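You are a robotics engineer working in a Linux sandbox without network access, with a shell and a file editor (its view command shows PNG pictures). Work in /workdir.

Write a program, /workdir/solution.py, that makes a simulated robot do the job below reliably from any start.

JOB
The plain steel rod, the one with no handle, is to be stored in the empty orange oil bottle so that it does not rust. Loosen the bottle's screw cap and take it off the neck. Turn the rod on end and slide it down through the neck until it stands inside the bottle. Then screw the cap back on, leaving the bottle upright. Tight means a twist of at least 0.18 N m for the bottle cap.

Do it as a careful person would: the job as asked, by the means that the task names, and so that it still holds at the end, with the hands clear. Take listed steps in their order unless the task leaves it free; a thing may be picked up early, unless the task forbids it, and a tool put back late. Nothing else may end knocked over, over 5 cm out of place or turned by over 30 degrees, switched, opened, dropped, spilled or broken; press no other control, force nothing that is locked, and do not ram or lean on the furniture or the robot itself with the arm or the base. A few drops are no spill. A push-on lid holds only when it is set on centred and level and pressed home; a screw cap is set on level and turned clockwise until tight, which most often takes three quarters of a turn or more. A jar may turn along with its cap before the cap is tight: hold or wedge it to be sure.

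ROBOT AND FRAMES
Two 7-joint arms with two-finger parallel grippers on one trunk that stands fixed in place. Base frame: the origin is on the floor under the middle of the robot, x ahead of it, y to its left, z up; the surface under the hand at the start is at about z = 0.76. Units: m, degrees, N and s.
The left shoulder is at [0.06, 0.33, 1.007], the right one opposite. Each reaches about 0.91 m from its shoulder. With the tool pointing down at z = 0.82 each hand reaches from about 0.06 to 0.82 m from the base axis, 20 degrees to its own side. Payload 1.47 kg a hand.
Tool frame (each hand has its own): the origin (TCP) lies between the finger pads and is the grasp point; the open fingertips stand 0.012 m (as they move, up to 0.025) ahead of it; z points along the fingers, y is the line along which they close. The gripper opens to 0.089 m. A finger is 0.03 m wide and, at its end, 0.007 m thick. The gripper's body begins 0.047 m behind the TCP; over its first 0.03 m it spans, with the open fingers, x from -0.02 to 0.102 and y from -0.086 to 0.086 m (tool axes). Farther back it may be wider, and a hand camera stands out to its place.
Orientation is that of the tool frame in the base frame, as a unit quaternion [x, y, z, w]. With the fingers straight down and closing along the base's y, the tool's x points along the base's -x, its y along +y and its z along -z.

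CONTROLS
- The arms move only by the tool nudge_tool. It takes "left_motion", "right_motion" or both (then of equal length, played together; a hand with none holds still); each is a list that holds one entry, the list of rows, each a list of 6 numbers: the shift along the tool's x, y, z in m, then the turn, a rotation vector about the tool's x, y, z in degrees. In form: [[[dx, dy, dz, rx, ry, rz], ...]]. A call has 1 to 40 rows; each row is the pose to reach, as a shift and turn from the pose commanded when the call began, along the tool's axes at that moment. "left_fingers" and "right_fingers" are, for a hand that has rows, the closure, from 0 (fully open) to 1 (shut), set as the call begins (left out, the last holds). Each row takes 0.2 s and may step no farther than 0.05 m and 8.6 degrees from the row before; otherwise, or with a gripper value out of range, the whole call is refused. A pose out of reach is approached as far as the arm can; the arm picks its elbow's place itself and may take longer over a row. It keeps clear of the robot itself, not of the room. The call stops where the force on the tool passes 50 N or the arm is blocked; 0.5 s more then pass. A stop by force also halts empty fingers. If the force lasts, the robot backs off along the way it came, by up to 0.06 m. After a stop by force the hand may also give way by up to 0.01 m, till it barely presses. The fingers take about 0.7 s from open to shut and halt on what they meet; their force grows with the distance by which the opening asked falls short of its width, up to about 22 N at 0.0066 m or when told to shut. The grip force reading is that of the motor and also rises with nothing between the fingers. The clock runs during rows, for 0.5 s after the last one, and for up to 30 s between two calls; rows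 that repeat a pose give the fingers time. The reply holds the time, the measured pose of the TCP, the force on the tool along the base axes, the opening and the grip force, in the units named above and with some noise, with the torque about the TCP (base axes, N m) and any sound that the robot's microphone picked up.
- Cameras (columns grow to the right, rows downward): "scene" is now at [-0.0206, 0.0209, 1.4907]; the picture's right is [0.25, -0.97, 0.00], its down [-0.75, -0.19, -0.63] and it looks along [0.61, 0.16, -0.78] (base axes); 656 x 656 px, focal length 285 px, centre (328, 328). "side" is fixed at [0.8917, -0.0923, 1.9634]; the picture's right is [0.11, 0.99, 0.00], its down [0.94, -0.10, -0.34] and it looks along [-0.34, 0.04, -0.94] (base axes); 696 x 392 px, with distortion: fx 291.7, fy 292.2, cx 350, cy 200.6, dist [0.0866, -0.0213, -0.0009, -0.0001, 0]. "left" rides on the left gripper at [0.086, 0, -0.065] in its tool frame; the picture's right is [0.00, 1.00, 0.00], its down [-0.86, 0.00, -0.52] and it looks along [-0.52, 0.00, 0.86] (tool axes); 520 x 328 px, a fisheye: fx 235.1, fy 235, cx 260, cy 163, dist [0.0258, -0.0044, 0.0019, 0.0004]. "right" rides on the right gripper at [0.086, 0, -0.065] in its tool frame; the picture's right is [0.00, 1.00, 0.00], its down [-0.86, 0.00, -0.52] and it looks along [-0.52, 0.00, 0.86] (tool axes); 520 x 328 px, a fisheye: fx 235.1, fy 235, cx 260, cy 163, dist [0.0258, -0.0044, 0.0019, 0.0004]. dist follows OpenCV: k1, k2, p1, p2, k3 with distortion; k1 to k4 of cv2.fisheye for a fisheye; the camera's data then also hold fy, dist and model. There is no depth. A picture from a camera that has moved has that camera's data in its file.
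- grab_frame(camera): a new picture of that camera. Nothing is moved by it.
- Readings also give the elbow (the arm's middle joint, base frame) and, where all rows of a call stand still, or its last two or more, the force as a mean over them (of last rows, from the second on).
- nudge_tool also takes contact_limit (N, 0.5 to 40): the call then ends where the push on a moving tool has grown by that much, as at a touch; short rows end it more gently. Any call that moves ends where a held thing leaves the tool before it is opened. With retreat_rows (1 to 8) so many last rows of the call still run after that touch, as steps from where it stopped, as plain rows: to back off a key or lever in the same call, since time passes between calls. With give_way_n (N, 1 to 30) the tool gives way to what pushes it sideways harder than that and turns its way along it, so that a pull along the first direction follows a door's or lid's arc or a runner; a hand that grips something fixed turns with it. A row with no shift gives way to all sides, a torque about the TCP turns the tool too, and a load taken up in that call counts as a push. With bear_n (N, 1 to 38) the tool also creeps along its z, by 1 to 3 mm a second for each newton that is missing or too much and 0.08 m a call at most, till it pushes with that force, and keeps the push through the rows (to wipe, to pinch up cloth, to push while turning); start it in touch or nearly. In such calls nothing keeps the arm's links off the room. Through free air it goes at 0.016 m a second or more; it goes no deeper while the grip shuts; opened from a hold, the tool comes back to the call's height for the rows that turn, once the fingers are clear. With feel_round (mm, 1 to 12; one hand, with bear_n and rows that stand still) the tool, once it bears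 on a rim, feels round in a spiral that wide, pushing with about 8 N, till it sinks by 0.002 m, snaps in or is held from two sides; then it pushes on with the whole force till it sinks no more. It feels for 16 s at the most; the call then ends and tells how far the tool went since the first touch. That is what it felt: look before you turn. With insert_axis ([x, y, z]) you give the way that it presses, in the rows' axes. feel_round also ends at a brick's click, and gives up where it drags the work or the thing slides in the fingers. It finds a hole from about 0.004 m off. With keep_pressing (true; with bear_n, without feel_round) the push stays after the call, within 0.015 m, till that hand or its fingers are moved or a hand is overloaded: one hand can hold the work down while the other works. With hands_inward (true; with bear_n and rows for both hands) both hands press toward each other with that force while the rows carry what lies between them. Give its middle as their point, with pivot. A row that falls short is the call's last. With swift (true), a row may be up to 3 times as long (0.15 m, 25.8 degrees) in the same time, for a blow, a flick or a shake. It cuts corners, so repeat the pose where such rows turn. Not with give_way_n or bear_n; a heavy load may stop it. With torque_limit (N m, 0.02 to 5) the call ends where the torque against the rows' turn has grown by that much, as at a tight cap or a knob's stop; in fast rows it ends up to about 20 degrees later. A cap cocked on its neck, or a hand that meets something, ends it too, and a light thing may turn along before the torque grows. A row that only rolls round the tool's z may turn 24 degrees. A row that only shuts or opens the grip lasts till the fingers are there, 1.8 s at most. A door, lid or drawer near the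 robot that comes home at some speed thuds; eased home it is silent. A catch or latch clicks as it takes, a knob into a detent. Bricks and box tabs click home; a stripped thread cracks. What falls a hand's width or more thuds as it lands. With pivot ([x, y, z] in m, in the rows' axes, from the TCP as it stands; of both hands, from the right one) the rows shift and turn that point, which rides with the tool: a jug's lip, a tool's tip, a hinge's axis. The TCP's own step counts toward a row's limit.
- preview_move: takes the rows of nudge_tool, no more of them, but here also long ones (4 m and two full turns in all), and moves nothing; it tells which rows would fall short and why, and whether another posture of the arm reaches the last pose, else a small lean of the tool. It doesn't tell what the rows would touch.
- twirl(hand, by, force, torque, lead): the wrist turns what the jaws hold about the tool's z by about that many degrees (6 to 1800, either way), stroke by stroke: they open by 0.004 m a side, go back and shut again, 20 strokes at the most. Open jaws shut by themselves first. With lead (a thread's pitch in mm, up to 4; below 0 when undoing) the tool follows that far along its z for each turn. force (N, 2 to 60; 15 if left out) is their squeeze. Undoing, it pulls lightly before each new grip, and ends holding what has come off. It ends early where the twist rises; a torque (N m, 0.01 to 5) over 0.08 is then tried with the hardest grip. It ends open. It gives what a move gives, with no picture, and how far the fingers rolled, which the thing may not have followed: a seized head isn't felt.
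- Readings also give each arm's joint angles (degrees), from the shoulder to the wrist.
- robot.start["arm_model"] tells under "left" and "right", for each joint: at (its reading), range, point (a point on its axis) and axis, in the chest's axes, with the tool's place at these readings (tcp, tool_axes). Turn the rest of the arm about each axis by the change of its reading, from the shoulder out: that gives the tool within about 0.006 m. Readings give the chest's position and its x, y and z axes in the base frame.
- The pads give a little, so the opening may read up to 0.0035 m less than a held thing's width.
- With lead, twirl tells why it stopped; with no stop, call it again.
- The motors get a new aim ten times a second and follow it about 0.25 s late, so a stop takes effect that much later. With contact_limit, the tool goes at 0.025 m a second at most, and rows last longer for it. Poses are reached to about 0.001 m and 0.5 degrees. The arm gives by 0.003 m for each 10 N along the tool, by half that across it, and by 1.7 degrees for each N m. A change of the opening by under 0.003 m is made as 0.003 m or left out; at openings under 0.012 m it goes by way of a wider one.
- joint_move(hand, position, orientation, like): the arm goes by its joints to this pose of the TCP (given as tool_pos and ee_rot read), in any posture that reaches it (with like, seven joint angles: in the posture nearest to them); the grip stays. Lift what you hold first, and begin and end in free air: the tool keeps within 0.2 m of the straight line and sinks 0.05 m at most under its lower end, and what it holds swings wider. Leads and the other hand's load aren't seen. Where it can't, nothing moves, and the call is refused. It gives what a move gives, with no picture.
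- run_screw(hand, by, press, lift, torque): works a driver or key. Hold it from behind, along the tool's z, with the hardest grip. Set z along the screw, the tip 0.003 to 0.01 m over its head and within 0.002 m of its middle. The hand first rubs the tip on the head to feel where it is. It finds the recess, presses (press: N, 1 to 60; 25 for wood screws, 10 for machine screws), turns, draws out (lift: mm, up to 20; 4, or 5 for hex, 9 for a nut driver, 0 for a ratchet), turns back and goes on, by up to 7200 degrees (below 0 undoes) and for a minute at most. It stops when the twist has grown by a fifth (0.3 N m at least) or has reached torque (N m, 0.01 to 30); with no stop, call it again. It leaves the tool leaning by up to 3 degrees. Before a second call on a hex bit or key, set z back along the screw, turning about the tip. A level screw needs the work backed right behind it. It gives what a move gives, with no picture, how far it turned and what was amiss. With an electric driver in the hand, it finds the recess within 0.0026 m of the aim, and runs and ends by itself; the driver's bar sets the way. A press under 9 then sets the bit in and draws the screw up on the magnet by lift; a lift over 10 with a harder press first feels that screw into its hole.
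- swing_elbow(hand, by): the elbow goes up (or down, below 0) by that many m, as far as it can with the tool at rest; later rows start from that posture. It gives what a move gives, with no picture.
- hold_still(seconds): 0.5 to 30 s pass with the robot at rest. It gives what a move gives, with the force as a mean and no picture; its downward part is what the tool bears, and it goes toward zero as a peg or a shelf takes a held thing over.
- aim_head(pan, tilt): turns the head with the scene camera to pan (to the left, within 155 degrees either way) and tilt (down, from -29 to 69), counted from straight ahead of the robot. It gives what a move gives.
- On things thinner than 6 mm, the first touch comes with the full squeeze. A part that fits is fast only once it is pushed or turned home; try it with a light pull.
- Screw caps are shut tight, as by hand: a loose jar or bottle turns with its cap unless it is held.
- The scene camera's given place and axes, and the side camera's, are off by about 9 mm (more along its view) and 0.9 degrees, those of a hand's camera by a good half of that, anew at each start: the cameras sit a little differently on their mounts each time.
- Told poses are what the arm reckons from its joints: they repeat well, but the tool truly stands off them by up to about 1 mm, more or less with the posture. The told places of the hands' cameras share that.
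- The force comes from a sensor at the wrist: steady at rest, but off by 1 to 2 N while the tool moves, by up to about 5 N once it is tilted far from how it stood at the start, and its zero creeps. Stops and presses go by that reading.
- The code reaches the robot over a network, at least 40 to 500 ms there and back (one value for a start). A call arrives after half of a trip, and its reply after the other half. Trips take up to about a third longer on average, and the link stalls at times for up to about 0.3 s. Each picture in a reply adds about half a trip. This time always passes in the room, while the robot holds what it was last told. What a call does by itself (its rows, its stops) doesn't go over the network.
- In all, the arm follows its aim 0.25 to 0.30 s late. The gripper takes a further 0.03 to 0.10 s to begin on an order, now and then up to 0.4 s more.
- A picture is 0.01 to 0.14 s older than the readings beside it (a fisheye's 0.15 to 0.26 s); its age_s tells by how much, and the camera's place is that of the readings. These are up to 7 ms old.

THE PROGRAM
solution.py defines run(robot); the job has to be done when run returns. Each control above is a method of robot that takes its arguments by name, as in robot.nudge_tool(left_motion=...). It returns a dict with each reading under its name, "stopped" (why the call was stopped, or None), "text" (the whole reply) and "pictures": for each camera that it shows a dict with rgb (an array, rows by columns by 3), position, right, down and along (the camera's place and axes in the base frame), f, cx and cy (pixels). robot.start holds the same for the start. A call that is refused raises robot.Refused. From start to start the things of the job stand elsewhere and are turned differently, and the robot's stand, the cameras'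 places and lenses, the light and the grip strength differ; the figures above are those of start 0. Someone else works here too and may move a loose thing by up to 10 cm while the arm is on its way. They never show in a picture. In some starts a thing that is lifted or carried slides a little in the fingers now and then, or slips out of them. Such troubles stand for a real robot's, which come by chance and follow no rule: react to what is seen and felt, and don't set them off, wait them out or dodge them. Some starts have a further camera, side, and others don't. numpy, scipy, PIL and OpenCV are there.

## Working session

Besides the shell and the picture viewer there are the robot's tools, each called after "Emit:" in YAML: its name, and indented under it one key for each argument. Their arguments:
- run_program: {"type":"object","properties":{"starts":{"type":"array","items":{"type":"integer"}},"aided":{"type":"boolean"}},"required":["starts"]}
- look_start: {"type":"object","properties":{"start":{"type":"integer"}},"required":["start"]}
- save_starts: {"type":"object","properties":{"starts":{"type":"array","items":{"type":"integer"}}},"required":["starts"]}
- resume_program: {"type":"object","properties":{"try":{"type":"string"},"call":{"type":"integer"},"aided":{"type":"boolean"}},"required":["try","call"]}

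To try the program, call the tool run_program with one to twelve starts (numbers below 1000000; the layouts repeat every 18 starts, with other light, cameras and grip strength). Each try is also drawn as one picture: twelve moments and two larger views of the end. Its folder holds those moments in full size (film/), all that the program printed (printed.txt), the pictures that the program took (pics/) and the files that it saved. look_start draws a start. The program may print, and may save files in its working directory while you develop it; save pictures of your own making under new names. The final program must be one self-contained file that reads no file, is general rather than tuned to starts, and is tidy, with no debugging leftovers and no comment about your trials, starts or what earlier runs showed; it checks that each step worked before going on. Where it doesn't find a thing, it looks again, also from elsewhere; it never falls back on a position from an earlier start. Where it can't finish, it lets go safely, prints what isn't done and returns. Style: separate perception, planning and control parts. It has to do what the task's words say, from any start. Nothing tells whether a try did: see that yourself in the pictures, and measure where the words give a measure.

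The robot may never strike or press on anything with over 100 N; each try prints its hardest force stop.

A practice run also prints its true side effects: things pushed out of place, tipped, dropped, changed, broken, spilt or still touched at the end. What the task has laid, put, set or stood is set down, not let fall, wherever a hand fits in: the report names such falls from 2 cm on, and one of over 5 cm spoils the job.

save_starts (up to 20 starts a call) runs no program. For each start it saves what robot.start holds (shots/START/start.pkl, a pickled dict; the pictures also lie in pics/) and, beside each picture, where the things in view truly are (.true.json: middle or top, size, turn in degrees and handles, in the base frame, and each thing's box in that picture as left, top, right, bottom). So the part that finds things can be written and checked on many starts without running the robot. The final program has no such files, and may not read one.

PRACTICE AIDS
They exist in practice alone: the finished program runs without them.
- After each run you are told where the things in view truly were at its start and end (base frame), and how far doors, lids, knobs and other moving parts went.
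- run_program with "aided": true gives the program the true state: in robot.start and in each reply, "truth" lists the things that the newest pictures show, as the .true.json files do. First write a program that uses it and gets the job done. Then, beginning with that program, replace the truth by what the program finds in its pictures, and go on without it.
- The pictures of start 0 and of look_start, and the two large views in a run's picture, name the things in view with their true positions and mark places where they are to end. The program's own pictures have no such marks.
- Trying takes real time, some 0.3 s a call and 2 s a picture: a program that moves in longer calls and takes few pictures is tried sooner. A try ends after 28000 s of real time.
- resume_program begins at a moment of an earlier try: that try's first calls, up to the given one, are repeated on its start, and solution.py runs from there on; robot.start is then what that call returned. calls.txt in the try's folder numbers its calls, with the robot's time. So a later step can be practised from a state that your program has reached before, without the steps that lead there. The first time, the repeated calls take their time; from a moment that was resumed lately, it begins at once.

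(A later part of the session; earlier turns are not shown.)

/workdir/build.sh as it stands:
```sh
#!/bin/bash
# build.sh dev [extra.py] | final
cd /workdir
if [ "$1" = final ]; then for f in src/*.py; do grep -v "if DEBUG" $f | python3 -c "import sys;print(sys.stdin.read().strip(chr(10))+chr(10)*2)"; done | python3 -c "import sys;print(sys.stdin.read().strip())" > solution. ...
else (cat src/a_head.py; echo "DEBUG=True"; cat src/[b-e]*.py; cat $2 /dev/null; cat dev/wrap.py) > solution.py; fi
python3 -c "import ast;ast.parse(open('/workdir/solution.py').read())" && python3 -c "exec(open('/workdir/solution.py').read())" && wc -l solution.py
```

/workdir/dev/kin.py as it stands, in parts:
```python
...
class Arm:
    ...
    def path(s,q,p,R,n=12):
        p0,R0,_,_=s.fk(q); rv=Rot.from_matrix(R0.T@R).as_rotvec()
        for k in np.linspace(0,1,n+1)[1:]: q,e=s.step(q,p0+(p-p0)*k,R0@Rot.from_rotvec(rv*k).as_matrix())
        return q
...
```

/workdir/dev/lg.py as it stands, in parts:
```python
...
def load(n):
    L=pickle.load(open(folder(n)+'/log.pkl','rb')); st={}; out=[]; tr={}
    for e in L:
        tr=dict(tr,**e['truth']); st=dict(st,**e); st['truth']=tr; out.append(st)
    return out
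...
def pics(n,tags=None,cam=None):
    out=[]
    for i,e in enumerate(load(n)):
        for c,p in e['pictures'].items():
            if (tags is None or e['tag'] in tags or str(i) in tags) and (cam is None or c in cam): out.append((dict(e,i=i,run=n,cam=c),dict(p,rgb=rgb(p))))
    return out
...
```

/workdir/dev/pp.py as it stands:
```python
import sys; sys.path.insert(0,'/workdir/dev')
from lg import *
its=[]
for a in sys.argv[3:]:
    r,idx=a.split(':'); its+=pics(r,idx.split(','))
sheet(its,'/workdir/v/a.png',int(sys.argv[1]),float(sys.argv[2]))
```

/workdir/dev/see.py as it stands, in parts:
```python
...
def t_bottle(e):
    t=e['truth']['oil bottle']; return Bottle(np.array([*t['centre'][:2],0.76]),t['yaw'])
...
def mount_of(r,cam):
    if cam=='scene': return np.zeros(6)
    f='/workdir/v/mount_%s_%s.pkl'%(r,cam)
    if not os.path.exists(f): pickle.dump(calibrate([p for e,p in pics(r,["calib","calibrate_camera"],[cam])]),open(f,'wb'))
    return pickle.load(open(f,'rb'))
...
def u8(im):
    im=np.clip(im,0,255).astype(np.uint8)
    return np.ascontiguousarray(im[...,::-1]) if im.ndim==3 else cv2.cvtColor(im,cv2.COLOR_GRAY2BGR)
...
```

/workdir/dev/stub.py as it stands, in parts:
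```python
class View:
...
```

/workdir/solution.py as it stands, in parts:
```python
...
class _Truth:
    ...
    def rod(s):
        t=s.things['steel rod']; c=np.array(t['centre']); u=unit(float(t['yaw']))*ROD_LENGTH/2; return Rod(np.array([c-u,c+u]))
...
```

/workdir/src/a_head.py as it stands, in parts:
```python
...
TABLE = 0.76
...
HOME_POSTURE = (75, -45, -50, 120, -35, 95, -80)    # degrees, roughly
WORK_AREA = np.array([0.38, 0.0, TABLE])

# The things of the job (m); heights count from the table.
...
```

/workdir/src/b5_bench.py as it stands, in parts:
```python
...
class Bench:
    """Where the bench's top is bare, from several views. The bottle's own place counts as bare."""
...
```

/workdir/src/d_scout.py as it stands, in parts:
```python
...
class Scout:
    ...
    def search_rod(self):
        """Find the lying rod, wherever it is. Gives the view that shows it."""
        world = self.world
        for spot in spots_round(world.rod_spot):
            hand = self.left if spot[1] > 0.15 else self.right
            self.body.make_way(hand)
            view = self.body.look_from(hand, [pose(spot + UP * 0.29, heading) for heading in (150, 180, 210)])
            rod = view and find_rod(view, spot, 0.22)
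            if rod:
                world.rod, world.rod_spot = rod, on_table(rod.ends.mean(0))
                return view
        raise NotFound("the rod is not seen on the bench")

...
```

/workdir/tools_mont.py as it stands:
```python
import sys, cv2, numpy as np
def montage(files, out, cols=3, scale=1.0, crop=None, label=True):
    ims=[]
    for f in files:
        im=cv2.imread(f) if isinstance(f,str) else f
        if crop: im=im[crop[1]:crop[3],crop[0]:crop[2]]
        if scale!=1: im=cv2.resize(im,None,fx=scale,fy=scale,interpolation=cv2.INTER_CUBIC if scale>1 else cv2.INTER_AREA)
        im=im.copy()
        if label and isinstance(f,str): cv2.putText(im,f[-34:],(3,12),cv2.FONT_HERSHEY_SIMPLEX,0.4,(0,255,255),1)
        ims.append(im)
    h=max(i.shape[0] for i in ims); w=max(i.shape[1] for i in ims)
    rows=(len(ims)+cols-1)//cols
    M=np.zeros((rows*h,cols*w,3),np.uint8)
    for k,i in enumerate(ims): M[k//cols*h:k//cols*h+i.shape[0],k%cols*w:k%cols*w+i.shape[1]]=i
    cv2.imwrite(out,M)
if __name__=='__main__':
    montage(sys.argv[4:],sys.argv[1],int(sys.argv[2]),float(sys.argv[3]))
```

```bash
cd /workdir && cat dev/wrap.py && cat dev/lg.py && cat dev/t_rodset.py dev/mkrodset.py
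```

```text
import pickle as _pk, traceback as _tb
np.set_printoptions(precision=4, suppress=True, linewidth=200)
_MODEL={'left': {'at': [57.25, -41.27, -19.25, 108.76, -13.4, 110.41, -142.22], 'range': [[-175.0, 175.0], [-116.0, 118.0], [-175.0, 175.0], [-3.0, 181.0], [-175.0, 175.0], [-95.0, 178.0], [-175.0, 175.0]], 'point': [[0.06, 0.33, 0.0], [0.06, 0.33, 0.0], [-0.0445, 0.4926, 0.2202], [-0.0098, 0.4706, 0.2529], [0.2342, 0.3041, 0.4428], [0.2342, 0.3041, 0.4428], [0.2941, 0.2575, 0.3457]], 'axis': [[0.0, 0.0, -1.0], [0.8411, 0.5409, 0.0], [0.3568, -0.5548, -0.7516], [0.66, 0.7191, -0.2175], [-0.7408, 0.5746, -0.348], [0.613, 0.7901, -0.0003], [0.0008, -0.0002, 1.0]], 'slides': [False, False, False, False, False, False, False], 'tcp': [0.294, 0.2576, 0.1959], 'tool_axes': [[-1.0, 0.0004, 0.0008], [0.0004, 1.0, 0.0002], [-0.0008, 0.0002, -1.0]]}, 'right': {'at': [108.02, -36.13, -80.27, 90.57, -35.73, 95.19, -153.77], 'range': [[-175.0, 175.0], [-116.0, 118.0], [-175.0, 175.0], [-3.0, 181.0], [-175.0, 175.0], [-95.0, 178.0], [-175.0, 175.0]], 'point': [[0.06, -0.33, 0.0], [0.06, -0.33, 0.0], [0.1134, -0.4943, 0.2367], [0.1604, -0.4715, 0.2419], [0.4812, -0.3638, 0.3359], [0.4812, -0.3638, 0.3359], [0.5495, -0.3302, 0.239]], 'axis': [[0.0, 0.0, 1.0], [-0.951, -0.3093, 0.0], [0.1823, -0.5607, 0.8077], [-0.4069, 0.7048, 0.5811], [0.8932, 0.4401, 0.0916], [-0.442, 0.897, -0.0006], [0.0013, 0.0, -1.0]], 'slides': [False, False, False, False, False, False, False], 'tcp': [0.5497, -0.3302, 0.0892], 'tool_axes': [[-1.0, 0.0, -0.0013], [0.0, 1.0, 0.0], [0.0013, 0.0, -1.0]]}}
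class _Truth:
    things={}; tag='start'; log=[]; t=0; lastpos={}
    def get(s,n):
        t=s.things.get(n); return t and {k:v for k,v in t.items() if k in('centre','yaw','tilt','foot_top_z','seen')}
    def bottle(s):
        t=s.things['oil bottle']; return Bottle(np.array([*t['centre'][:2],0.76]),t['yaw'])
    def rod(s):
        t=s.things['steel rod']; c=np.array(t['centre']); u=unit(float(t['yaw']))*ROD_LENGTH/2; return Rod(np.array([c-u,c+u]))
T=_Truth()
def TAG(t): T.tag=t
_LOG=[]
def LOG(*a): _LOG.append(' '.join(map(str,('[%.0f]'%T.t,)+a)))
class _Proxy:
    def __init__(s,r): s.r=r; s.start=dict(r.start); s.start.setdefault('arm_model',_MODEL); s.Refused=r.Refused; s.note('start',{},r.start)
    def note(s,name,kw,rep):
        T.t=rep.get('t',T.t)
        for t in rep.get('truth') or []: T.things[t['name']]=dict(t,seen=T.t)
        e={k:v for k,v in rep.items() if k not in('pictures','truth','text')}
        e['truth']={t['name']:t for t in rep.get('truth') or [] if t['name'] in('oil bottle','bottle cap','steel rod')}
        e['pictures']={c:dict({k:v for k,v in p.items() if k!='rgb'},png=cv2.imencode('.png',np.ascontiguousarray(p['rgb']))[1].tobytes()) for c,p in rep.get('pictures',{}).items()}
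        e['call']=name; e['tag']=T.tag; T.log.append(e)
        tail=[l for l in rep.get('text','').split('\n') if ': [' not in l and not l.startswith(('t:','left_','right_','taken'))]
        tail=[l[:100] for l in tail if 'as much as was asked' not in l and 'amount asked' not in l]
        if tail and name not in('start','twirl'): LOG('   reply',name,tail)
    def __getattr__(s,name):
        def f(**kw):
            if len(T.log)>900: raise RuntimeError('dev call limit')
            rep=getattr(s.r,name)(**kw); s.note(name,kw,rep); return rep
        return f
import io as _io, contextlib as _cl, functools as _ft, time as _tm
def _err(name,out):
    try:
        if out is None: return 'NONE'
        if isinstance(out,Bottle):
            b=T.bottle(); return 'at %s h%.0f err %s %.1f'%(out.foot[:2].round(3),out.heading,((out.foot-b.foot)[:2]*1000).round(1),wrap(out.heading-b.heading,180))
        if isinstance(out,Rod):
            r=T.rod(); u=(r.ends[1]-r.ends[0])/ROD_LENGTH; d=out.ends.mean(0)-r.ends.mean(0)
            return 'at %s err along %.1f across %.1f turn %.1f'%(out.ends[:,:2].round(3).tolist(),1000*d@u,1000*np.cross(u,d)[2],wrap(heading_of(out.ends[1]-out.ends[0])-heading_of(u)))
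        if name=='find_cap':
            c=T.things['bottle cap']; return 'at %s top %s err %s tilt %s'%(out.middle.round(3),out.top.round(2),(1000*(out.middle-c['centre'])).round(1),c.get('tilt'))
        if name=='find_mouth': return 'err %s'%((out-T.bottle().foot)[:2]*1000).round(1)
    except KeyError: pass
    if isinstance(out,Bottle): return 'at %s h%.0f'%(out.foot[:2].round(3),out.heading)
    if isinstance(out,Rod): return 'at %s'%out.ends[:,:2].round(3).tolist()
    if isinstance(out,Route): return "margin %.2f len %.2f %s"%(out.margin,leg_lengths(out.waypoints).sum(),out.waypoints.round(2).tolist())
    return str(out).replace('array','').replace('\n',' ')
_DEPTH=[0]
def _watch(name):
    f=globals()[name]
    def g(*a,**k):
        buf=_io.StringIO(); _DEPTH[0]+=1
        try:
            with _cl.redirect_stdout(buf): out=f(*a,**k)
        finally: _DEPTH[0]-=1
        if not _DEPTH[0] and not(name=="plan_route" and out and out.margin>.45 and not a[0].load): LOG('     #%d %s: %s | %s'%(len(T.log)-1,name,_err(name,out),buf.getvalue().replace('\n',' ')[:120]))
        return out
    globals()[name]=g
for _n in 'calibrate find_bottle refind_bottle align find_mouth find_cap fit_held_cap cap_height find_rod find_standing_rod find_hanging_rod plan_route turn_for_hold best_rod_end shift_aside parking_spot'.split(): _watch(_n)
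def _trace(cls,name):
    f=getattr(cls,name)
    def g(self,*a,**k):
        old=T.tag; T.tag=name
        if cls is Job: LOG('#%d %s'%(len(T.log)-1,name))
        try: return f(self,*a,**k)
        except Failure as e:
            if not hasattr(e,'told'): e.told=1; LOG('FAIL in',name,e,'| cap',T.get('bottle cap'),'rod',T.get('steel rod'))
            raise
        finally: T.tag=old
    setattr(cls,name,g)
for _c in (Job,Scout):
    for _n,_f in list(vars(_c).items()):
        if callable(_f) and _n not in('__init__','bottle_views'): _trace(_c,_n)
_feel,_shut,_call=Hand.feel,Hand.shut,Hand.call
def _f(s,g,*a,**k):
    o=_feel(s,g,*a,**k); LOG('     feel',s.name,o,'short by',((s.position-g[:3])*1000).round(1),s.read('contact_force')); return o
def _s(s): _shut(s); LOG('     shut',s.name,s.opening,s.read('grip_force'))
def _c(s,control,**k):
    r=_call(s,control,**k)
    if control=='twirl' or 'bear_n' in k: LOG('     ',control,r['text'].split('\n')[-3:] if control=='twirl' else '',r['stopped'],s.pose.round(4),s.read('ft_torque'),s.read('contact_force'))
    return r
Hand.feel,Hand.shut,Hand.call=_f,_s,_c
_run=run
def run(robot):
    try: _run(_Proxy(robot))
    except Exception: LOG(_tb.format_exc()); print(_tb.format_exc()[-300:])
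    open('log.txt','w').write('\n'.join(_LOG)+'\n')
    _pk.dump(T.log,open('log.pkl','wb'))
import pickle,glob,sys,cv2,numpy as np,functools
sys.path.insert(0,'/workdir')
from tools_mont import montage
def folder(n):
    n=str(n)
    if '_' in n:
        a,b=n.split('_'); return '/workdir/runs/%03d_start%s'%(int(a),b)
    return sorted(glob.glob('/workdir/runs/%03d_*'%int(n)))[0]
@functools.lru_cache(8)
def load(n):
    L=pickle.load(open(folder(n)+'/log.pkl','rb')); st={}; out=[]; tr={}
    for e in L:
        tr=dict(tr,**e['truth']); st=dict(st,**e); st['truth']=tr; out.append(st)
    return out
def rgb(p): return cv2.imdecode(np.frombuffer(p['png'],np.uint8),1)
def pics(n,tags=None,cam=None):
    out=[]
    for i,e in enumerate(load(n)):
        for c,p in e['pictures'].items():
            if (tags is None or e['tag'] in tags or str(i) in tags) and (cam is None or c in cam): out.append((dict(e,i=i,run=n,cam=c),dict(p,rgb=rgb(p))))
    return out
def sheet(items,out,cols=3,scale=1.0):
    ims=[]
    for e,p in items:
        im=cv2.resize(p['rgb'][...,::-1],None,fx=scale,fy=scale,interpolation=cv2.INTER_CUBIC if scale>1 else cv2.INTER_AREA); cv2.putText(im,'%s:%d %s %s t%.0f'%(e['run'],e['i'],e['tag'],e['cam'],e['t']),(3,12),0,0.45,(0,255,255),1); ims.append(im)
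    montage(ims,out,cols)
if __name__=='__main__':
    sheet(sum([pics(r,None if sys.argv[2]=='all' else sys.argv[2].split(','),sys.argv[3].split(',')) for r in sys.argv[1].split(',')],[]),'/workdir/v/a.png',int(sys.argv[4]),float(sys.argv[5]))
import sys,io,contextlib,time; sys.path.insert(0,'/workdir/dev')
import see
from see import *
from multiprocessing import Pool
if len(sys.argv)>1 and sys.argv[1]!='-': exec(open(sys.argv[1]).read(),see.__dict__)
S=pickle.load(open('/workdir/v/rodset.pkl','rb'))
def test(k):
    s=S[k]; v=View(s['p'],s['m']); E=s['ends']; u=(E[1]-E[0])/ROD_LENGTH; w=np.cross(UP,u); mid=on_table(E.mean(0))
    vis=v.shows(v.project(np.linspace(*E,20))).mean(); h=s['tcp'][2]-TABLE
    kind='far' if h>.2 else 'near' if h>.1 else 'close'
    middle,rad=(on_table(s['tcp']),.22) if kind=='far' else (mid+[.02,.01,0],.13) if kind=='near' else (mid+[.005,.005,0],.04)
    lay=see.rod_layers(v); hs=np.arange(0,180,1.5); tr=0; fa=0
    for hd in hs:
        g=level_grid(middle+UP*ROD_RADIUS,(rad+ROD_LENGTH/2,rad+.014),.00125,hd); sc=see.rod_score(sample(lay,v.project(g)),.00125,12.0)
        d=g-E.mean(0); ends=[d+k*unit(float(hd))*.06 for k in(-1,1)]; ac=np.maximum(*[np.abs(e@w) for e in ends])
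        t=(ac<.004)&(np.abs(d@u)<.1)
        if t.any(): tr=max(tr,sc[t].max())
        f=np.minimum(*[np.abs(e@w) for e in ends])>.005
        fa=max(fa,sc[f&(np.abs(d@w)>.005)].max())
    f=see.find_rod(v,middle,rad); r=[np.nan]*4
    if f is not None:
        flip=np.linalg.norm(f.ends[0]-E[0])>np.linalg.norm(f.ends[1]-E[0]); F=f.ends[::-1] if flip else f.ends
        r=[flip,1000*(F[0]-E[0])@u,*(1000*(F-E)@w)]
    return (s['run'],s['i'],kind,vis,tr,fa,*r)
if __name__=='__main__':
    cv2.setNumThreads(1); t=time.time()
    R=Pool(2).map(test,range(len(S)))
    for kind in('far','near','close'):
        A=np.array([r[3:] for r in R if r[2]==kind],float); ok=A[:,1]>0.1
        print(kind,len(A),'true',np.percentile(A[ok,1],[0,10,50]).round(2),'false',np.percentile(A[:,2],[50,90,100]).round(2),'flips',np.nansum(A[:,3]),'along',np.nanpercentile(np.abs(A[:,4]),[50,90,100]).round(1),'across',np.nanpercentile(np.abs(A[:,5:]).max(1),[50,90,100]).round(1))
    for r in R:
        if r[4]<r[5]+.25 or not abs(r[7])<15 or not max(abs(r[8]),abs(r[9]))<3: print('%s:%d %s vis %.1f true %.2f false %.2f flip %.0f al %.0f ac %.1f %.1f'%r)
    print(time.time()-t)
import sys; sys.path.insert(0,'/workdir/dev')
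from see import *
out=[]
for f in sorted(glob.glob('/workdir/runs/0*/log.pkl')):
    d=f.split('/')[-2]; n=int(d[:3]); r='%d_%s'%(n,d.split('start')[1])
    if n<12: continue
    try: m=mount_of(r,'right')
    except Exception as ex: print(r,ex); continue
    if m is None: print(r,'no mount'); continue
    seen=set()
    for e,p in pics(r,['rodhigh','rodnear','rodclose','search_rod','reach_over_rod','take_rod'],['right']):
        if 'steel rod' not in e['truth']: continue
        rod=t_rod(e); key=(tuple(np.round(e['right_tool_pos'],2)),tuple(rod.ends.round(2).ravel()))
        if key in seen or abs(e['truth']['steel rod']['centre'][2]-.765)>.003: continue
        seen.add(key); p=dict(p); p.pop('png')
        out.append(dict(run=r,i=e['i'],tag=e['tag'],p=p,m=m,ends=rod.ends,tcp=np.array(e['right_tool_pos'])))
pickle.dump(out,open('/workdir/v/rodset.pkl','wb')); print(len(out))
```

```bash
cd /workdir && python3 dev/pp.py 3 1.0 36_229:230,234,339,343,357,255 && echo ok
```

```text
ok
```

View /workdir/v/a.png

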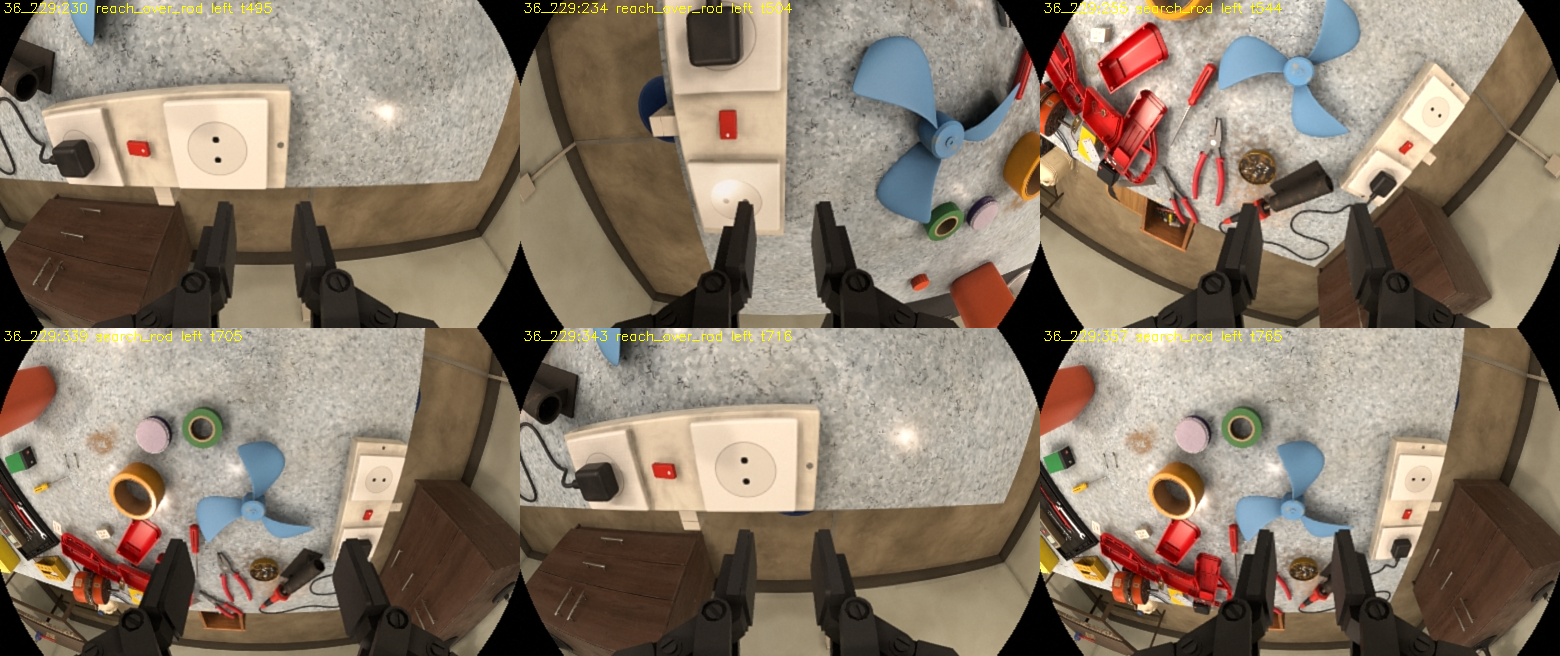

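```bash
cd /workdir && cat dev/see.py && ls dev && cat dev/t_bench.py 2>/dev/null | head -40
```

```text
import glob,sys
sys.path.insert(0,'/workdir/dev')
from lg import *
DEBUG=False
for f in sorted(glob.glob('/workdir/src/[ab]*.py')): exec(compile(open(f).read(),f,'exec'))
np.set_printoptions(precision=4,suppress=True,linewidth=200)
def t_bottle(e):
    t=e['truth']['oil bottle']; return Bottle(np.array([*t['centre'][:2],0.76]),t['yaw'])
import os,pickle
def mount_of(r,cam):
    if cam=='scene': return np.zeros(6)
    f='/workdir/v/mount_%s_%s.pkl'%(r,cam)
    if not os.path.exists(f): pickle.dump(calibrate([p for e,p in pics(r,["calib","calibrate_camera"],[cam])]),open(f,'wb'))
    return pickle.load(open(f,'rb'))
R12=['12_%d'%k for k in (2,4,5,6,7,8,9,10,11,12)]
def save(im,name='a'): cv2.imwrite('/workdir/v/%s.png'%name,np.clip(im,0,255).astype(np.uint8)[...,::-1] if im.ndim==3 else np.clip(im,0,255).astype(np.uint8))
def u8(im):
    im=np.clip(im,0,255).astype(np.uint8)
    return np.ascontiguousarray(im[...,::-1]) if im.ndim==3 else cv2.cvtColor(im,cv2.COLOR_GRAY2BGR)
import pickle,json
@functools.lru_cache(100)
def shot(n):
    st=pickle.load(open('/workdir/shots/%d/start.pkl'%n,'rb')); tr={}
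    for f in glob.glob('/workdir/shots/%d/pics/*.true.json'%n):
        j=json.load(open(f)); j=j if isinstance(j,list) else j.get('things',j)
        for t in j: tr[t['name']]=t
    return dict(st,truth=tr)
SHOTS=[0]+list(range(2,18))
def t_rod(e):
    t=e['truth']['steel rod']; c=np.array(t['centre']); u=unit(float(t['yaw']))*ROD_LENGTH/2; return Rod(np.array([c-u,c+u]))
e1.py
e2.py
e3.py
e4.py
e5.py
e6.py
e7.py
e8.py
explib.py
kin.py
lg.py
mkrodset.py
old_job.py
pl.py
pp.py
see.py
stub.py
study.py
sub.py
t_bot.py
t_cal.py
t_cal2.py
t_cap.py
t_carry.py
t_col.py
t_fall.py
t_fing.py
t_hang.py
t_hang2.py
t_held.py
t_in.py
t_jolt.py
t_low.py
t_low2.py
t_m.py
t_plan.py
t_rod.py
t_rodset.py
t_rodset2.py
t_rodv.py
t_seat.py
t_seat2.py
t_shape.py
t_stand.py
t_start.py
t_v.py
wrap.py
x_lean.py
x_lean2.py
x_odd.py
x_seat.py
x_stand.py
```

```bash
cd /workdir && cat > dev/t_bench.py <<'E'
import sys; sys.path.insert(0,'/workdir/dev')
from see import *
ims=[]
for r in sys.argv[1].split(','):
    L=load(r); end=next(i for i,e in enumerate(L) if e['tag']=='measure_bottle' and e['pictures'])
    views=[View(p,mount_of(r,e['cam'])) for e,p in pics(r,['calibrate_camera','search_rod','measure_bottle'],['left','right']) if e['i']<=end]
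    b=Bench(views,t_bottle(L[end]))
    im=u8(np.where(b.rooms>0,80+b.rooms*1500,0))
    def px(p): c=(np.array(p)-b.grid[0,0][:2])/b.step; return int(c[0]),int(c[1])
    for a,c in (([0.523, 0.608], [0.696, 0.608]),([0.675, 0.521], [0.675, 0.694]),([0.551, 0.771], [0.55, 0.598])): cv2.line(im,px(a),px(c),(0,0,255),1)
    for x in (.34,.5):
        for y in (-0.42, -0.2, 0.02, 0.24, 0.46): cv2.circle(im,px([x,y]),2,(0,255,0),-1)
    ims.append(cv2.resize(im,None,fx=2,fy=2,interpolation=0))
montage(ims,'/workdir/v/a.png',6)
E
ls runs | grep "^031\|^029" | tr '\n' ' '; time python3 dev/t_bench.py 36_229,36_228,36_231,36_1015,31_230,31_232
```

```text
029_start216 029_start218 029_start219 029_start220 029_start221 029_start222 029_start224 029_start225 031_start1008 031_start1018 031_start17 031_start227 031_start228 031_start229 031_start230 031_start231 031_start232 031_start233 
real	0m37.587s
user	0m39.613s
sys	0m1.768s
```

View /workdir/v/a.png

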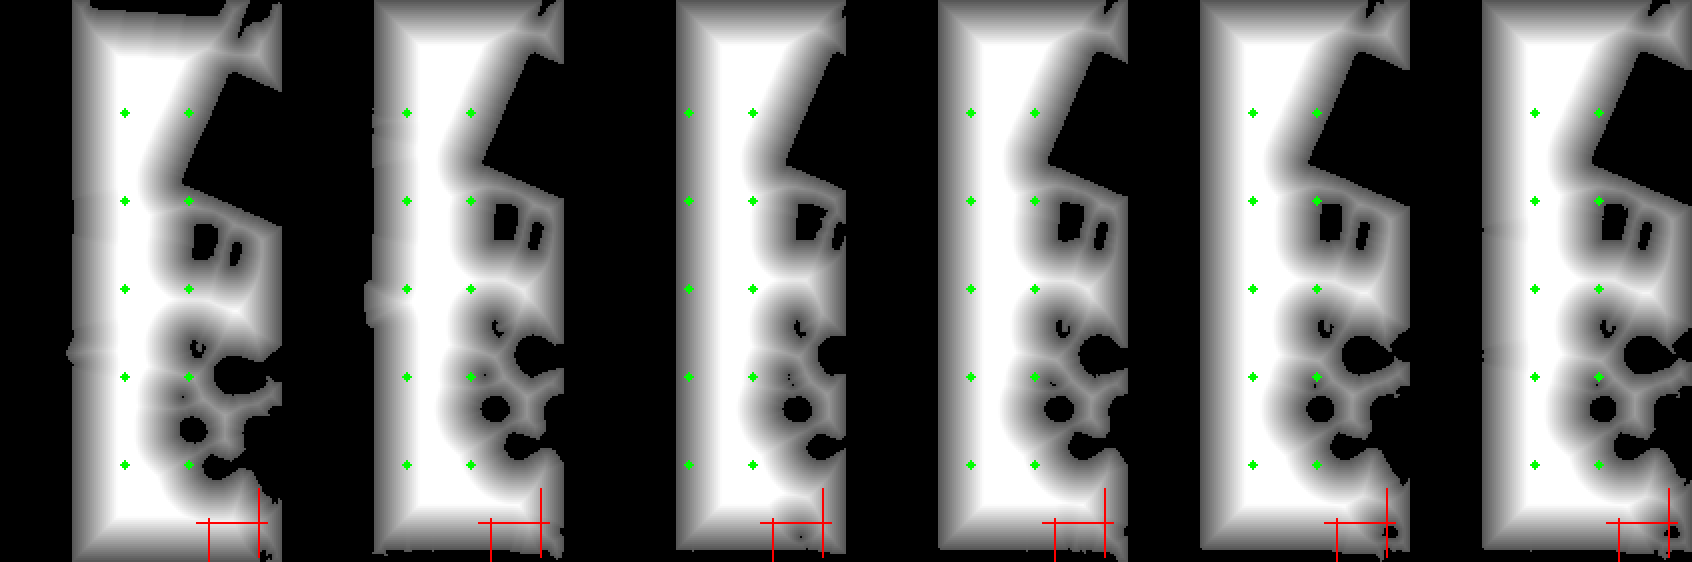

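```bash
cd /workdir && grep -h "find_rod: at" runs/03[1-6]_*/log.txt runs/02[0-9]_*/log.txt | awk '{for(i=1;i<=NF;i++) if($i=="across" && ($(i+1)>8||$(i+1)<-8)) print}' | cut -c1-170
python3 - <<'E'
import sys; sys.path.insert(0,'dev'); from sub import sub
sub('a_head.py','''WORK_AREA = np.array([0.38, 0.0, TABLE])
''','''WORK_AREA = np.array([0.38, 0.0, TABLE])            # its middle
WORK_RADIUS = 0.55
''')
sub('d_scout.py','''            if rod:
                world.rod, world.rod_spot''','''            if rod and np.linalg.norm(rod.ends.mean(0) - WORK_AREA) < WORK_RADIUS:
                world.rod, world.rod_spot''')
sub('d_scout.py','"""Find the lying rod, wherever it is. Gives','"""Find the rod, wherever in the work area it lies. Gives')
E
./build.sh final; awk 'length>120' solution.py; grep -n -i "debug\|truth" solution.py; sed -n 150,520p solution.py
```

```text
[412]      #195 find_rod: at [[0.425, -0.06], [0.34, 0.09]] err along 38.8 across 12.9 turn -165.5 | score 0.59 ends 0.93 widths 6.5 13.0 
[522]      #239 find_rod: at [[0.425, -0.059], [0.339, 0.091]] err along 37.4 across 12.5 turn -165.0 | score 0.63 ends 0.94 widths 7.3 12.9 
[541]      #247 find_rod: at [[0.275, 0.194], [0.364, 0.046]] err along -78.9 across -20.9 turn 16.0 | score 0.51 ends 1.14 widths 13.9 9.0 
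[600]      #276 find_rod: at [[0.335, 0.087], [0.431, -0.057]] err along 39.1 across 13.2 turn 18.7 | score 0.61 ends 1.36 widths 14.3 10.5 
[618]      #283 find_rod: at [[0.297, 0.147], [0.39, 0.002]] err along -28.8 across -9.2 turn 17.7 | score 0.62 ends 0.73 widths 12.8 8.9 
[624]      #288 find_rod: at [[0.317, 0.105], [0.214, 0.244]] err along -145.6 across -59.2 turn -158.5 | score 0.68 ends 0.41 widths 6.6 8.6 
[448]      #216 find_rod: at [[0.55, 0.55], [0.55, 0.723]] err along 570.9 across -41.4 turn 24.0 | score 0.51 ends 1.36 widths 6.8 10.0 
[459]      #220 find_rod: at [[0.541, 0.618], [0.714, 0.618]] err along 585.2 across -119.6 turn -66.0 | score 0.62 ends 0.80 widths 10.0 10.6 
[478]      #225 find_rod: at [[0.542, 0.592], [0.542, 0.765]] err along 605.4 across -17.3 turn 24.2 | score 0.60 ends 0.84 widths 7.5 11.7 
[495]      #230 find_rod: at [[0.523, 0.608], [0.696, 0.608]] err along 568.9 across -107.7 turn -65.8 | score 0.70 ends 0.96 widths 9.3 9.6 
[504]      #234 find_rod: at [[0.675, 0.521], [0.675, 0.694]] err along 595.1 across -167.7 turn 24.0 | score 0.58 ends 1.14 widths 6.9 12.6 
[705]      #339 find_rod: at [[0.551, 0.771], [0.55, 0.598]] err along 677.0 across -134.7 turn -179.5 | score 0.54 ends 0.92 widths 8.3 5.6 
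[716]      #343 find_rod: at [[0.59, 0.607], [0.763, 0.608]] err along 602.3 across -261.8 turn -88.8 | score 0.60 ends 0.62 widths 8.6 9.4 
[765]      #357 find_rod: at [[0.71, 0.567], [0.709, 0.74]] err along 648.7 across -294.4 turn 1.5 | score 0.54 ends 1.15 widths 8.3 10.8 
[416]      #193 find_rod: at [[0.659, 0.657], [0.655, 0.484]] err along -656.3 across 226.0 turn 2.5 | score 0.54 ends 0.89 widths 7.1 6.2 
[428]      #198 find_rod: at [[0.833, 0.57], [0.66, 0.57]] err along -661.2 across 314.8 turn -86.0 | score 0.67 ends 0.35 widths 12.0 11.6 
1859 solution.py


# ----------------------------------------------------------------------------------------------------------------
# Perception: cameras
# ----------------------------------------------------------------------------------------------------------------

class View:
    """One picture with its camera. mount is the camera's shift (m) and turn (rad) from its told place, in its axes."""

    def __init__(self, picture, mount=np.zeros(6)):
        self.picture, self.mount = picture, mount
        self.rgb = np.asarray(picture["rgb"], np.float32)[..., :3]
        told = np.column_stack([picture["right"], picture["down"], picture["along"]])
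        self.position = np.asarray(picture["position"]) + told @ mount[:3]
        self.axes = told @ Rotation.from_rotvec(mount[3:]).as_matrix()
        self.focal = np.array([picture["f"], picture.get("fy", picture["f"])])
        self.centre = np.array([picture["cx"], picture["cy"]]) - 0.5
        self.fisheye = np.asarray(picture["dist"]) if picture.get("model") == "fisheye" else None

    def bend(self, angle):
        """The distance from the picture's centre, in focal lengths, of a ray at this angle to the camera's axis."""
        if self.fisheye is None:
            return np.tan(np.minimum(angle, 1.5))
        return angle * np.polyval(np.r_[self.fisheye[::-1], 1.0], angle ** 2)

    def project(self, points):
        local = (points - self.position) @ self.axes
        aside = np.linalg.norm(local[..., :2], axis=-1, keepdims=True) + 1e-12
        return self.centre + self.focal * local[..., :2] / aside * self.bend(np.arctan2(aside, local[..., 2:]))

    def rays(self, pixels):
        offset = (pixels - self.centre) / self.focal
        aside = np.linalg.norm(offset, axis=-1, keepdims=True) + 1e-12
        angles = np.linspace(0, 1.5, 1500)
        angle = np.interp(aside, self.bend(angles), angles)
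        return np.concatenate([offset / aside * np.sin(angle), np.cos(angle)], -1) @ self.axes.T

    def on_level(self, pixels, z):
        """Where the rays of these pixels meet the level plane at z."""
        rays = self.rays(pixels)
        return self.position + rays * (z - self.position[2]) / rays[..., 2:]

    def shows(self, pixels):
        """Which pixels lie inside the picture, and inside a fisheye's circle."""
        size = np.array(self.rgb.shape[1::-1])
        inside = ((pixels > 2) & (pixels < size - 3)).all(-1)
        if self.fisheye is not None:
            inside &= np.linalg.norm(pixels - self.centre, axis=-1) < size[0] / 2 - 6
        return inside

    def chart(self, points):
        """The colours at a grid of points, and where they are in view."""
        pixels = self.project(points)
        return sample(self.rgb, pixels), self.shows(pixels)


def sample(image, pixels):
    """The image's values at a grid of pixels."""
    return cv2.remap(image, pixels.astype(np.float32), None, cv2.INTER_LINEAR, borderMode=cv2.BORDER_REPLICATE)


def level_grid(middle, half_sizes, step, heading=0.0):
    """A level grid of points round the middle. Its columns run along the heading."""
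    along, across = (np.arange(-round(half / step), round(half / step) + 1) * step for half in half_sizes)
    return middle + along[None, :, None] * unit(heading) + across[:, None, None] * unit(heading + 90.0)


def blur(image, sigma):
    return cv2.GaussianBlur(image.astype(np.float32), (0, 0), sigma)


def peak_offset(before, peak, after):
    """Where a parabola through three evenly spaced values peaks, in steps from the middle one."""
    return np.clip(0.5 * (after - before) / np.maximum(2 * peak - before - after, 1e-9), -0.5, 0.5)


def pale(rgb):
    """Which colours are light and nearly grey, as the bench's top is."""
    most, least = rgb.max(-1), rgb.min(-1)
    return (least > 0.6 * most) & (most > 0.45 * np.percentile(most, 85))


def texture_matches(first, second, grid, reach):
    """Pairs of pixels at which two views show the same spot of the bench's grain."""
    half, charts, usable = 14, [], []
    for view in (first, second):
        colours, shown = view.chart(grid)
        rays = grid - view.position
        steep = -rays[..., 2] > 0.55 * np.linalg.norm(rays, axis=-1)
        grey = np.log(colours.mean(-1) + 5)
        charts.append(blur(grey, 0.8) - blur(grey, 3.0))
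        usable.append(shown & steep & pale(blur(colours, 2.0)))
    usable = ndimage.minimum_filter(usable[0] & usable[1], 2 * half + 1)
    spots, edge = [], half + reach
    for row in range(edge, grid.shape[0] - edge, half):
        for column in range(edge, grid.shape[1] - edge, half):
            if not usable[row, column]:
                continue
            patch = charts[0][row - half:row + half + 1, column - half:column + half + 1]
            window = charts[1][row - edge:row + edge + 1, column - edge:column + edge + 1]
            fit = cv2.matchTemplate(window, patch, cv2.TM_CCOEFF_NORMED)
            i, j = np.unravel_index(fit.argmax(), fit.shape)
            if fit[i, j] > 0.5 and 0 < min(i, j) and max(i, j) < 2 * reach:
                down = i - reach + peak_offset(*fit[i - 1:i + 2, j])
                right = j - reach + peak_offset(*fit[i, j - 1:j + 2])
                moved = down * (grid[1, 0] - grid[0, 0]) + right * (grid[0, 1] - grid[0, 0])
                spots.append([grid[row, column], grid[row, column] + moved])
    spots = np.reshape(spots, (-1, 2, 3))
    return first.project(spots[:, 0]), second.project(spots[:, 1])


def calibrate(pictures):
    """The mount of a hand's camera that makes its pictures of the bench agree, or None where they don't."""
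    mount, spread = np.zeros(6), np.array([0.005] * 3 + [0.009] * 3)
    pairs = list(combinations(range(len(pictures)), 2))
    for reach in (16, 4):
        views = [View(picture, mount) for picture in pictures]
        middle = np.mean([view.on_level(view.centre, TABLE) for view in views], 0)
        grid = level_grid(middle, (0.4, 0.4), 0.0015)
        matches = [texture_matches(views[a], views[b], grid, reach) for a, b in pairs]

        def misfits(mount):
            views = [View(picture, mount) for picture in pictures]
            return np.concatenate([(views[a].on_level(first, TABLE) - views[b].on_level(second, TABLE))[:, :2]
                                   for (a, b), (first, second) in zip(pairs, matches)])

        mount = least_squares(lambda m: np.r_[misfits(m).ravel() / 0.0005, m / spread], mount,
                              x_scale=spread, loss="soft_l1").x
    agreeing = np.linalg.norm(misfits(mount), axis=1) < 0.001
    return mount if agreeing.sum() >= 30 and agreeing.mean() > 0.6 else None


# ----------------------------------------------------------------------------------------------------------------
# Perception: the bottle and its cap
# ----------------------------------------------------------------------------------------------------------------

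def section(z, half_long, half_short=None, corner=None):
    """A level rectangle with round corners, or a circle, about the z axis."""
    half_short, corner = half_short or half_long, corner or half_long
    out = unit(np.arange(0.0, 360.0, 7.5) + 3.75)
    return out * corner + np.sign(out) * [half_long - corner, half_short - corner, 0.0] + UP * z


# Convex solids, as points on their hulls.
BODY = np.vstack([section(0.0, 0.059, 0.0335, 0.0205), section(0.0045, 0.062, 0.0365, 0.0235),
                  section(0.1435, 0.062, 0.0365, 0.0235), section(0.1527, 0.0592, 0.0353, 0.0235),
                  section(NECK_FOOT, 0.0108)])
NECK = np.vstack([section(z, NECK_RADIUS) for z in (NECK_FOOT, RIM_HEIGHT)])
CAP = np.vstack([section(z, CAP_RADIUS) for z in (-CAP_HEIGHT / 2, CAP_HEIGHT / 2)])


def bottle_solids(capped):
    return [BODY, CAP + UP * (CAP_TOP - CAP_HEIGHT / 2) if capped else NECK]


def orange(view, faint=False):
    """Where the picture has the colour of the bottle and its cap; faint takes in their sheen at a grazing angle."""
    hue, saturation, value = cv2.cvtColor(blur(view.rgb, 0.6) / 255, cv2.COLOR_RGB2HSV).transpose(2, 0, 1)
    hue = wrap(hue)
    mask = (hue > 4) & (hue < 22) & (saturation > 0.42) & (value > 0.17)
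    if faint:
        mask |= (hue > -12) & (hue < 20) & (saturation > 0.2) & (saturation < 0.55) & (value > 0.3)
    return mask.astype(np.float32)


def contour(view, solid):
    """Evenly spread points round the outline of a convex solid, and its outward normals in the picture."""
    local = (solid - view.position) @ turn_up_to(solid.mean(0) - view.position)
    hull = solid[cv2.convexHull((local[:, :2] / local[:, 2:]).astype(np.float32), returnPoints=False).ravel()]
    loop = np.vstack([hull, hull[:1]])
    run = np.r_[0, np.cumsum(np.linalg.norm(np.diff(view.project(loop), axis=0), axis=1) + 1e-9)]
    at = np.linspace(0, run[-1], int(np.clip(run[-1] / 2.5, 24, 240)), endpoint=False)
    points, before, after = (np.column_stack([np.interp((at + k) % run[-1], run, column) for column in loop.T])
                             for k in (0, -1, 1))
    normals = (view.project(after) - view.project(before)) @ [[0, -1], [1, 0]]
    normals *= np.sign(((view.project(points) - view.project(hull.mean(0))) * normals).sum())
    return points, normals / (np.linalg.norm(normals, axis=1, keepdims=True) + 1e-9)


def silhouette(view, contours, grow):
    """The pixels inside these contours, grown by some pixels."""
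    mask = np.zeros(view.rgb.shape[:2], np.float32)
    for points, _ in contours:
        cv2.fillPoly(mask, [view.project(points).round().astype(np.int32)], 1.0)
    return cv2.dilate(mask, np.ones((2 * grow + 1,) * 2, np.uint8))


def behind_bottle(view, bottle, capped, grow):
    """The pixels that the bottle covers."""
    turn = about_up(bottle.heading)
    return silhouette(view, [contour(view, solid @ turn.T + bottle.foot) for solid in bottle_solids(capped)], grow)


def edges(mask, strength, pixels, normals, reach):
    """Along each normal, the nearest end of the mask, moved to where the strength falls; and which have one."""
    steps = np.arange(-reach - 4, reach + 4.1, 0.5)
    lines = pixels[:, None] + steps[:, None] * normals[:, None]
    runs = sliding_window_view(sample(mask, lines) > 0.5, 16, axis=1)
    ends = runs[..., 4:8].all(-1) & ~runs[..., 8:12].any(-1)
    window = np.where(ends, np.abs(steps[7:-8]), np.inf).argmin(1)[:, None] + np.arange(2, 13)
    fall = np.take_along_axis(np.maximum(-np.diff(sample(strength, lines), axis=1), 0), window, 1) ** 2 + 1e-9
    offsets = ((steps[window] + 0.25) * fall).sum(1) / fall.sum(1)
    return pixels + offsets[:, None] * normals, ends.any(1)


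def fit_outline(view, solids, place, guess, spread, reaches, hidden=0.0):
    """Fit the orange outline of solids that place(parameters) turns and shifts, leaving out hidden pixels.

    Gives the parameters, and the share of the outline that is seen where it should be.
    """
    found, guess, spread = np.array(guess, float), np.array(guess, float), np.array(spread, float)
    mask, redness = orange(view, faint=True), view.rgb[..., 0] - view.rgb[..., 1]
    for reach in reaches:
        turn, shift = place(found)
        contours, free = [contour(view, solid @ turn.T + shift) for solid in solids], []
        for own in contours:
            covered = silhouette(view, [other for other in contours if other is not own], 1) + hidden
            pixels = view.project(own[0])
            free.append(view.shows(pixels) & (sample(covered, pixels[None])[0] < 0.5))
        points, normals = (np.vstack(part)[np.concatenate(free)] for part in zip(*contours))
        if len(points) < 12:
            return found, 0.0
        spots, seen = edges(mask, redness, view.project(points), normals, reach)
        local, spots, normals = (points[seen] - shift) @ turn, spots[seen], normals[seen]

        def misfits(parameters):
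            turn, shift = place(parameters)
            return ((view.project(local @ turn.T + shift) - spots) * normals).sum(1)

        found = least_squares(lambda p: np.r_[misfits(p) / (reach / 4), (p - guess) / spread], found,
                              x_scale=spread, loss="cauchy", max_nfev=15).x
    return found, (np.abs(misfits(found)) < 1.0).sum() / len(points)


def fit_bottle(view, guess, capped, reaches=(16, 12, 6, 3, 2)):
    """The bottle near the guess, and the share of its outline that is seen."""
    found, share = fit_outline(view, bottle_solids(capped), lambda p: (about_up(p[3]), p[:3]),
                               [*guess.foot, guess.heading], [0.05, 0.05, 0.0002, 90.0], reaches)
    return Bottle(np.array([*found[:2], guess.foot[2]]), found[3]), share


def find_bottle(view, middle, half_sizes, capped):
    """The upright bottle in the part of the bench round the middle, or None."""
    feet = level_grid(middle, half_sizes, 0.01).reshape(-1, 3)
    inner = np.vstack([section(z, 0.05, 0.027, 0.018)[::4] for z in (0.015, 0.075, 0.14)]
                      + [UP * z for z in (0.165, 0.18, 0.195, 0.205)] * 2)
    mask, fits = orange(view, faint=True), []
    for heading in range(0, 180, 30):
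        pixels = view.project(feet[:, None] + inner @ about_up(heading).T)
        cover = ((sample(mask, pixels) * 2.5 - 1.5) * view.shows(pixels)).mean(1)
        score = cover / ((feet + UP * 0.1 - view.position) ** 2).sum(1).clip(0.12 ** 2)
        if score.max() > 0:
            fits.append(fit_bottle(view, Bottle(feet[score.argmax()], heading), capped))
    bottle, share = max(fits, key=lambda fit: fit[1], default=(None, 0.0))
    return bottle if share > 0.5 else None


def refind_bottle(view, known, capped):
    """The bottle where it was known to stand, or else within a hand's length of that; or None."""
    bottle, share = fit_bottle(view, known, capped, (6, 3, 2))
    return bottle if share > 0.7 else find_bottle(view, known.foot, (0.14, 0.14), capped)


def align(picture, bottle):
    """The mount with which the head's camera sees the open bottle where it is known to stand, or None."""
    told = View(picture)

    def place(mount):
        view = View(picture, mount)
        turn = told.axes @ view.axes.T
        return turn @ about_up(bottle.heading), told.position + turn @ (bottle.foot - view.position)

    spread = [0.009] * 3 + [0.016] * 3
    mount, share = fit_outline(told, bottle_solids(False), place, np.zeros(6), spread, (16, 12, 6, 3, 2))
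    return mount if share > 0.6 else None


def is_hollow(view, centre, normal, radius):
    """Whether a round end with this rim is darker inside than on its rim."""
    rings = np.stack([section(0.0, radius * share) for share in (0.45, 0.6, 0.75, 0.88, 0.94, 1.0)])
    red = view.chart(centre + rings @ turn_up_to(normal).T)[0][..., 0]
    return np.median(red[:3]) < 0.8 * np.median(red[3:].max(0))


def find_mouth(view, bottle):
    """The middle of the bottle's open mouth, from the inner edge of its rim, or None."""
    centre, out = bottle.foot + UP * RIM_HEIGHT, section(0.0, 1.0)
    for reach in (0.003, 0.0015):
        radii = MOUTH_RADIUS + np.linspace(-reach, reach, 31)
        light = np.log(view.chart(centre + out[:, None] * radii[:, None])[0].sum(-1) + 150)
        rise = np.gradient(ndimage.gaussian_filter1d(light, 1.5, axis=1), axis=1)
        rim = centre + out * radii[rise.argmax(1), None]

        def misfits(spot):
            return np.linalg.norm(rim[:, :2] - spot[:2], axis=1) - MOUTH_RADIUS - spot[2]

        spot = least_squares(lambda p: np.r_[misfits(p), p[2]] / 0.0003, [*centre[:2], 0.0],
                             x_scale=0.001, loss="cauchy").x
        centre = np.array([*spot[:2], centre[2]])
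    share = (np.abs(misfits(spot)) < 0.0005).mean()
    return centre if share > 0.6 and is_hollow(view, centre, UP, NECK_RADIUS) else None


def fit_loose_cap(view, spot, hidden):
    """The cap that rests on the bench near this spot, and the share of its outline that is seen."""
    found, share = fit_outline(view, [CAP], lambda p: (np.eye(3), p), spot + UP * CAP_HEIGHT / 2,
                               [0.02, 0.02, 0.0003], (8, 4, 2), hidden)
    fits = [(share + 0.05, found, UP)]
    for heading in range(0, 180, 30):
        on_side = [*(spot + UP * CAP_RADIUS), heading]
        found, share = fit_outline(view, [CAP], lambda p: (turn_up_to(unit(p[3])), p[:3]), on_side,
                                   [0.02, 0.02, 0.0003, 90.0], (8, 4, 2, 2), hidden)
        fits.append((share, found[:3], unit(found[3])))
    share, middle, axis = max(fits, key=lambda fit: fit[0])
    facing = axis * np.sign((view.position - middle) @ axis)
    hollow = is_hollow(view, middle + facing * CAP_HEIGHT / 2, facing, CAP_RADIUS)
    return Cap(middle, -facing if hollow else facing), share


def find_cap(view, middle, radius, bottle):
    """The loose cap on the bench within the radius of the middle, or None."""
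    hidden = behind_bottle(view, bottle, False, 3)
    blobs = ndimage.binary_opening(ndimage.binary_closing(orange(view) > 0.5, iterations=2) & (hidden < 0.5))
    _, _, stats, centres = cv2.connectedComponentsWithStats(blobs.astype(np.uint8))
    fits = []
    for area, centre in zip(stats[1:, cv2.CC_STAT_AREA], centres[1:]):
        spot = view.on_level(centre, middle[2] + 0.013) - UP * 0.013
        whole = np.pi * (view.focal[0] * 0.018 / np.linalg.norm(spot - view.position)) ** 2
        if view.rays(centre)[2] < -0.3 and np.linalg.norm(spot - middle) < radius and 0.3 < area / whole < 1.8:
            fits.append(fit_loose_cap(view, spot, hidden))
    cap, share = max(fits, key=lambda fit: fit[1], default=(None, 0.0))
    return cap if share > 0.7 else None


def fit_held_cap(view, tcp, axes):
    """The cap that sits upright between the fingers, in the tool's frame, or None."""
    def place(p):
        return axes @ turn_up_to([np.sin(p[2]), 0, -np.cos(p[2])]), tcp + axes @ [p[0], 0, p[1]]

    pads = [tcp + np.array([[x, y * side, z] for x in (-0.016, 0.016) for y in (0.0165, 0.03) for z in (-0.03, 0.026)])
            @ axes.T for side in (-1, 1)]
    hidden = silhouette(view, [contour(view, pad) for pad in pads], 2)
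    fits = [fit_outline(view, [CAP], place, [0.0, ahead, 0.0], [0.005, 0.003, 0.015], (16, 8, 4, 2), hidden)
            for ahead in (CAP_AHEAD, CAP_AHEAD - 0.008, CAP_AHEAD - 0.016, CAP_AHEAD + 0.006)]
    (x, z, tilt), share = next((fit for fit in fits if fit[1] > 0.7), max(fits, key=lambda fit: fit[1]))
    if abs(x) < 0.003:      # it was gripped in the middle, which tells its range better than its outline does
        camera = (view.position - tcp) @ axes
        x, z = 0.0, z - x * (z - camera[2]) / (x - camera[0])
    return Cap(np.array([x, 0, z]), np.array([np.sin(tilt), 0, -np.cos(tilt)])) if share > 0.4 else None


def cap_height(view, bottle):
    """How high the top of the cap on the neck stands over the table, from a view level with it, or None."""
    body = silhouette(view, [contour(view, BODY @ about_up(bottle.heading).T + bottle.foot)], 3)
    middle, share = fit_outline(view, [CAP], lambda p: (np.eye(3), p), bottle.foot + UP * (CAP_TOP - CAP_HEIGHT / 2),
                                [0.002, 0.002, 0.01], (12, 6, 3, 2), body)
    return middle[2] + CAP_HEIGHT / 2 - TABLE if share > 0.4 else None


# ----------------------------------------------------------------------------------------------------------------
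# Perception: the rod
# ----------------------------------------------------------------------------------------------------------------

def rod_layers(view):
    """A picture's log brightness, and where it is pale like the bench, grey like steel, and not the bench."""
    rows, columns = np.indices(view.rgb.shape[:2])
    shown = view.shows(np.stack([columns, rows], -1))
    smooth = blur(view.rgb, 0.7)
    bench, grey = pale(smooth), smooth.min(-1) > 0.55 * smooth.max(-1)
    layers = [np.log(view.rgb.mean(-1) + 10), bench & shown, grey & shown, ~bench & shown]
    return np.stack(layers, -1).astype(np.float32)
```

```bash
cd /workdir && cp solution.py final_v2.py
```

```text
(no output)
```

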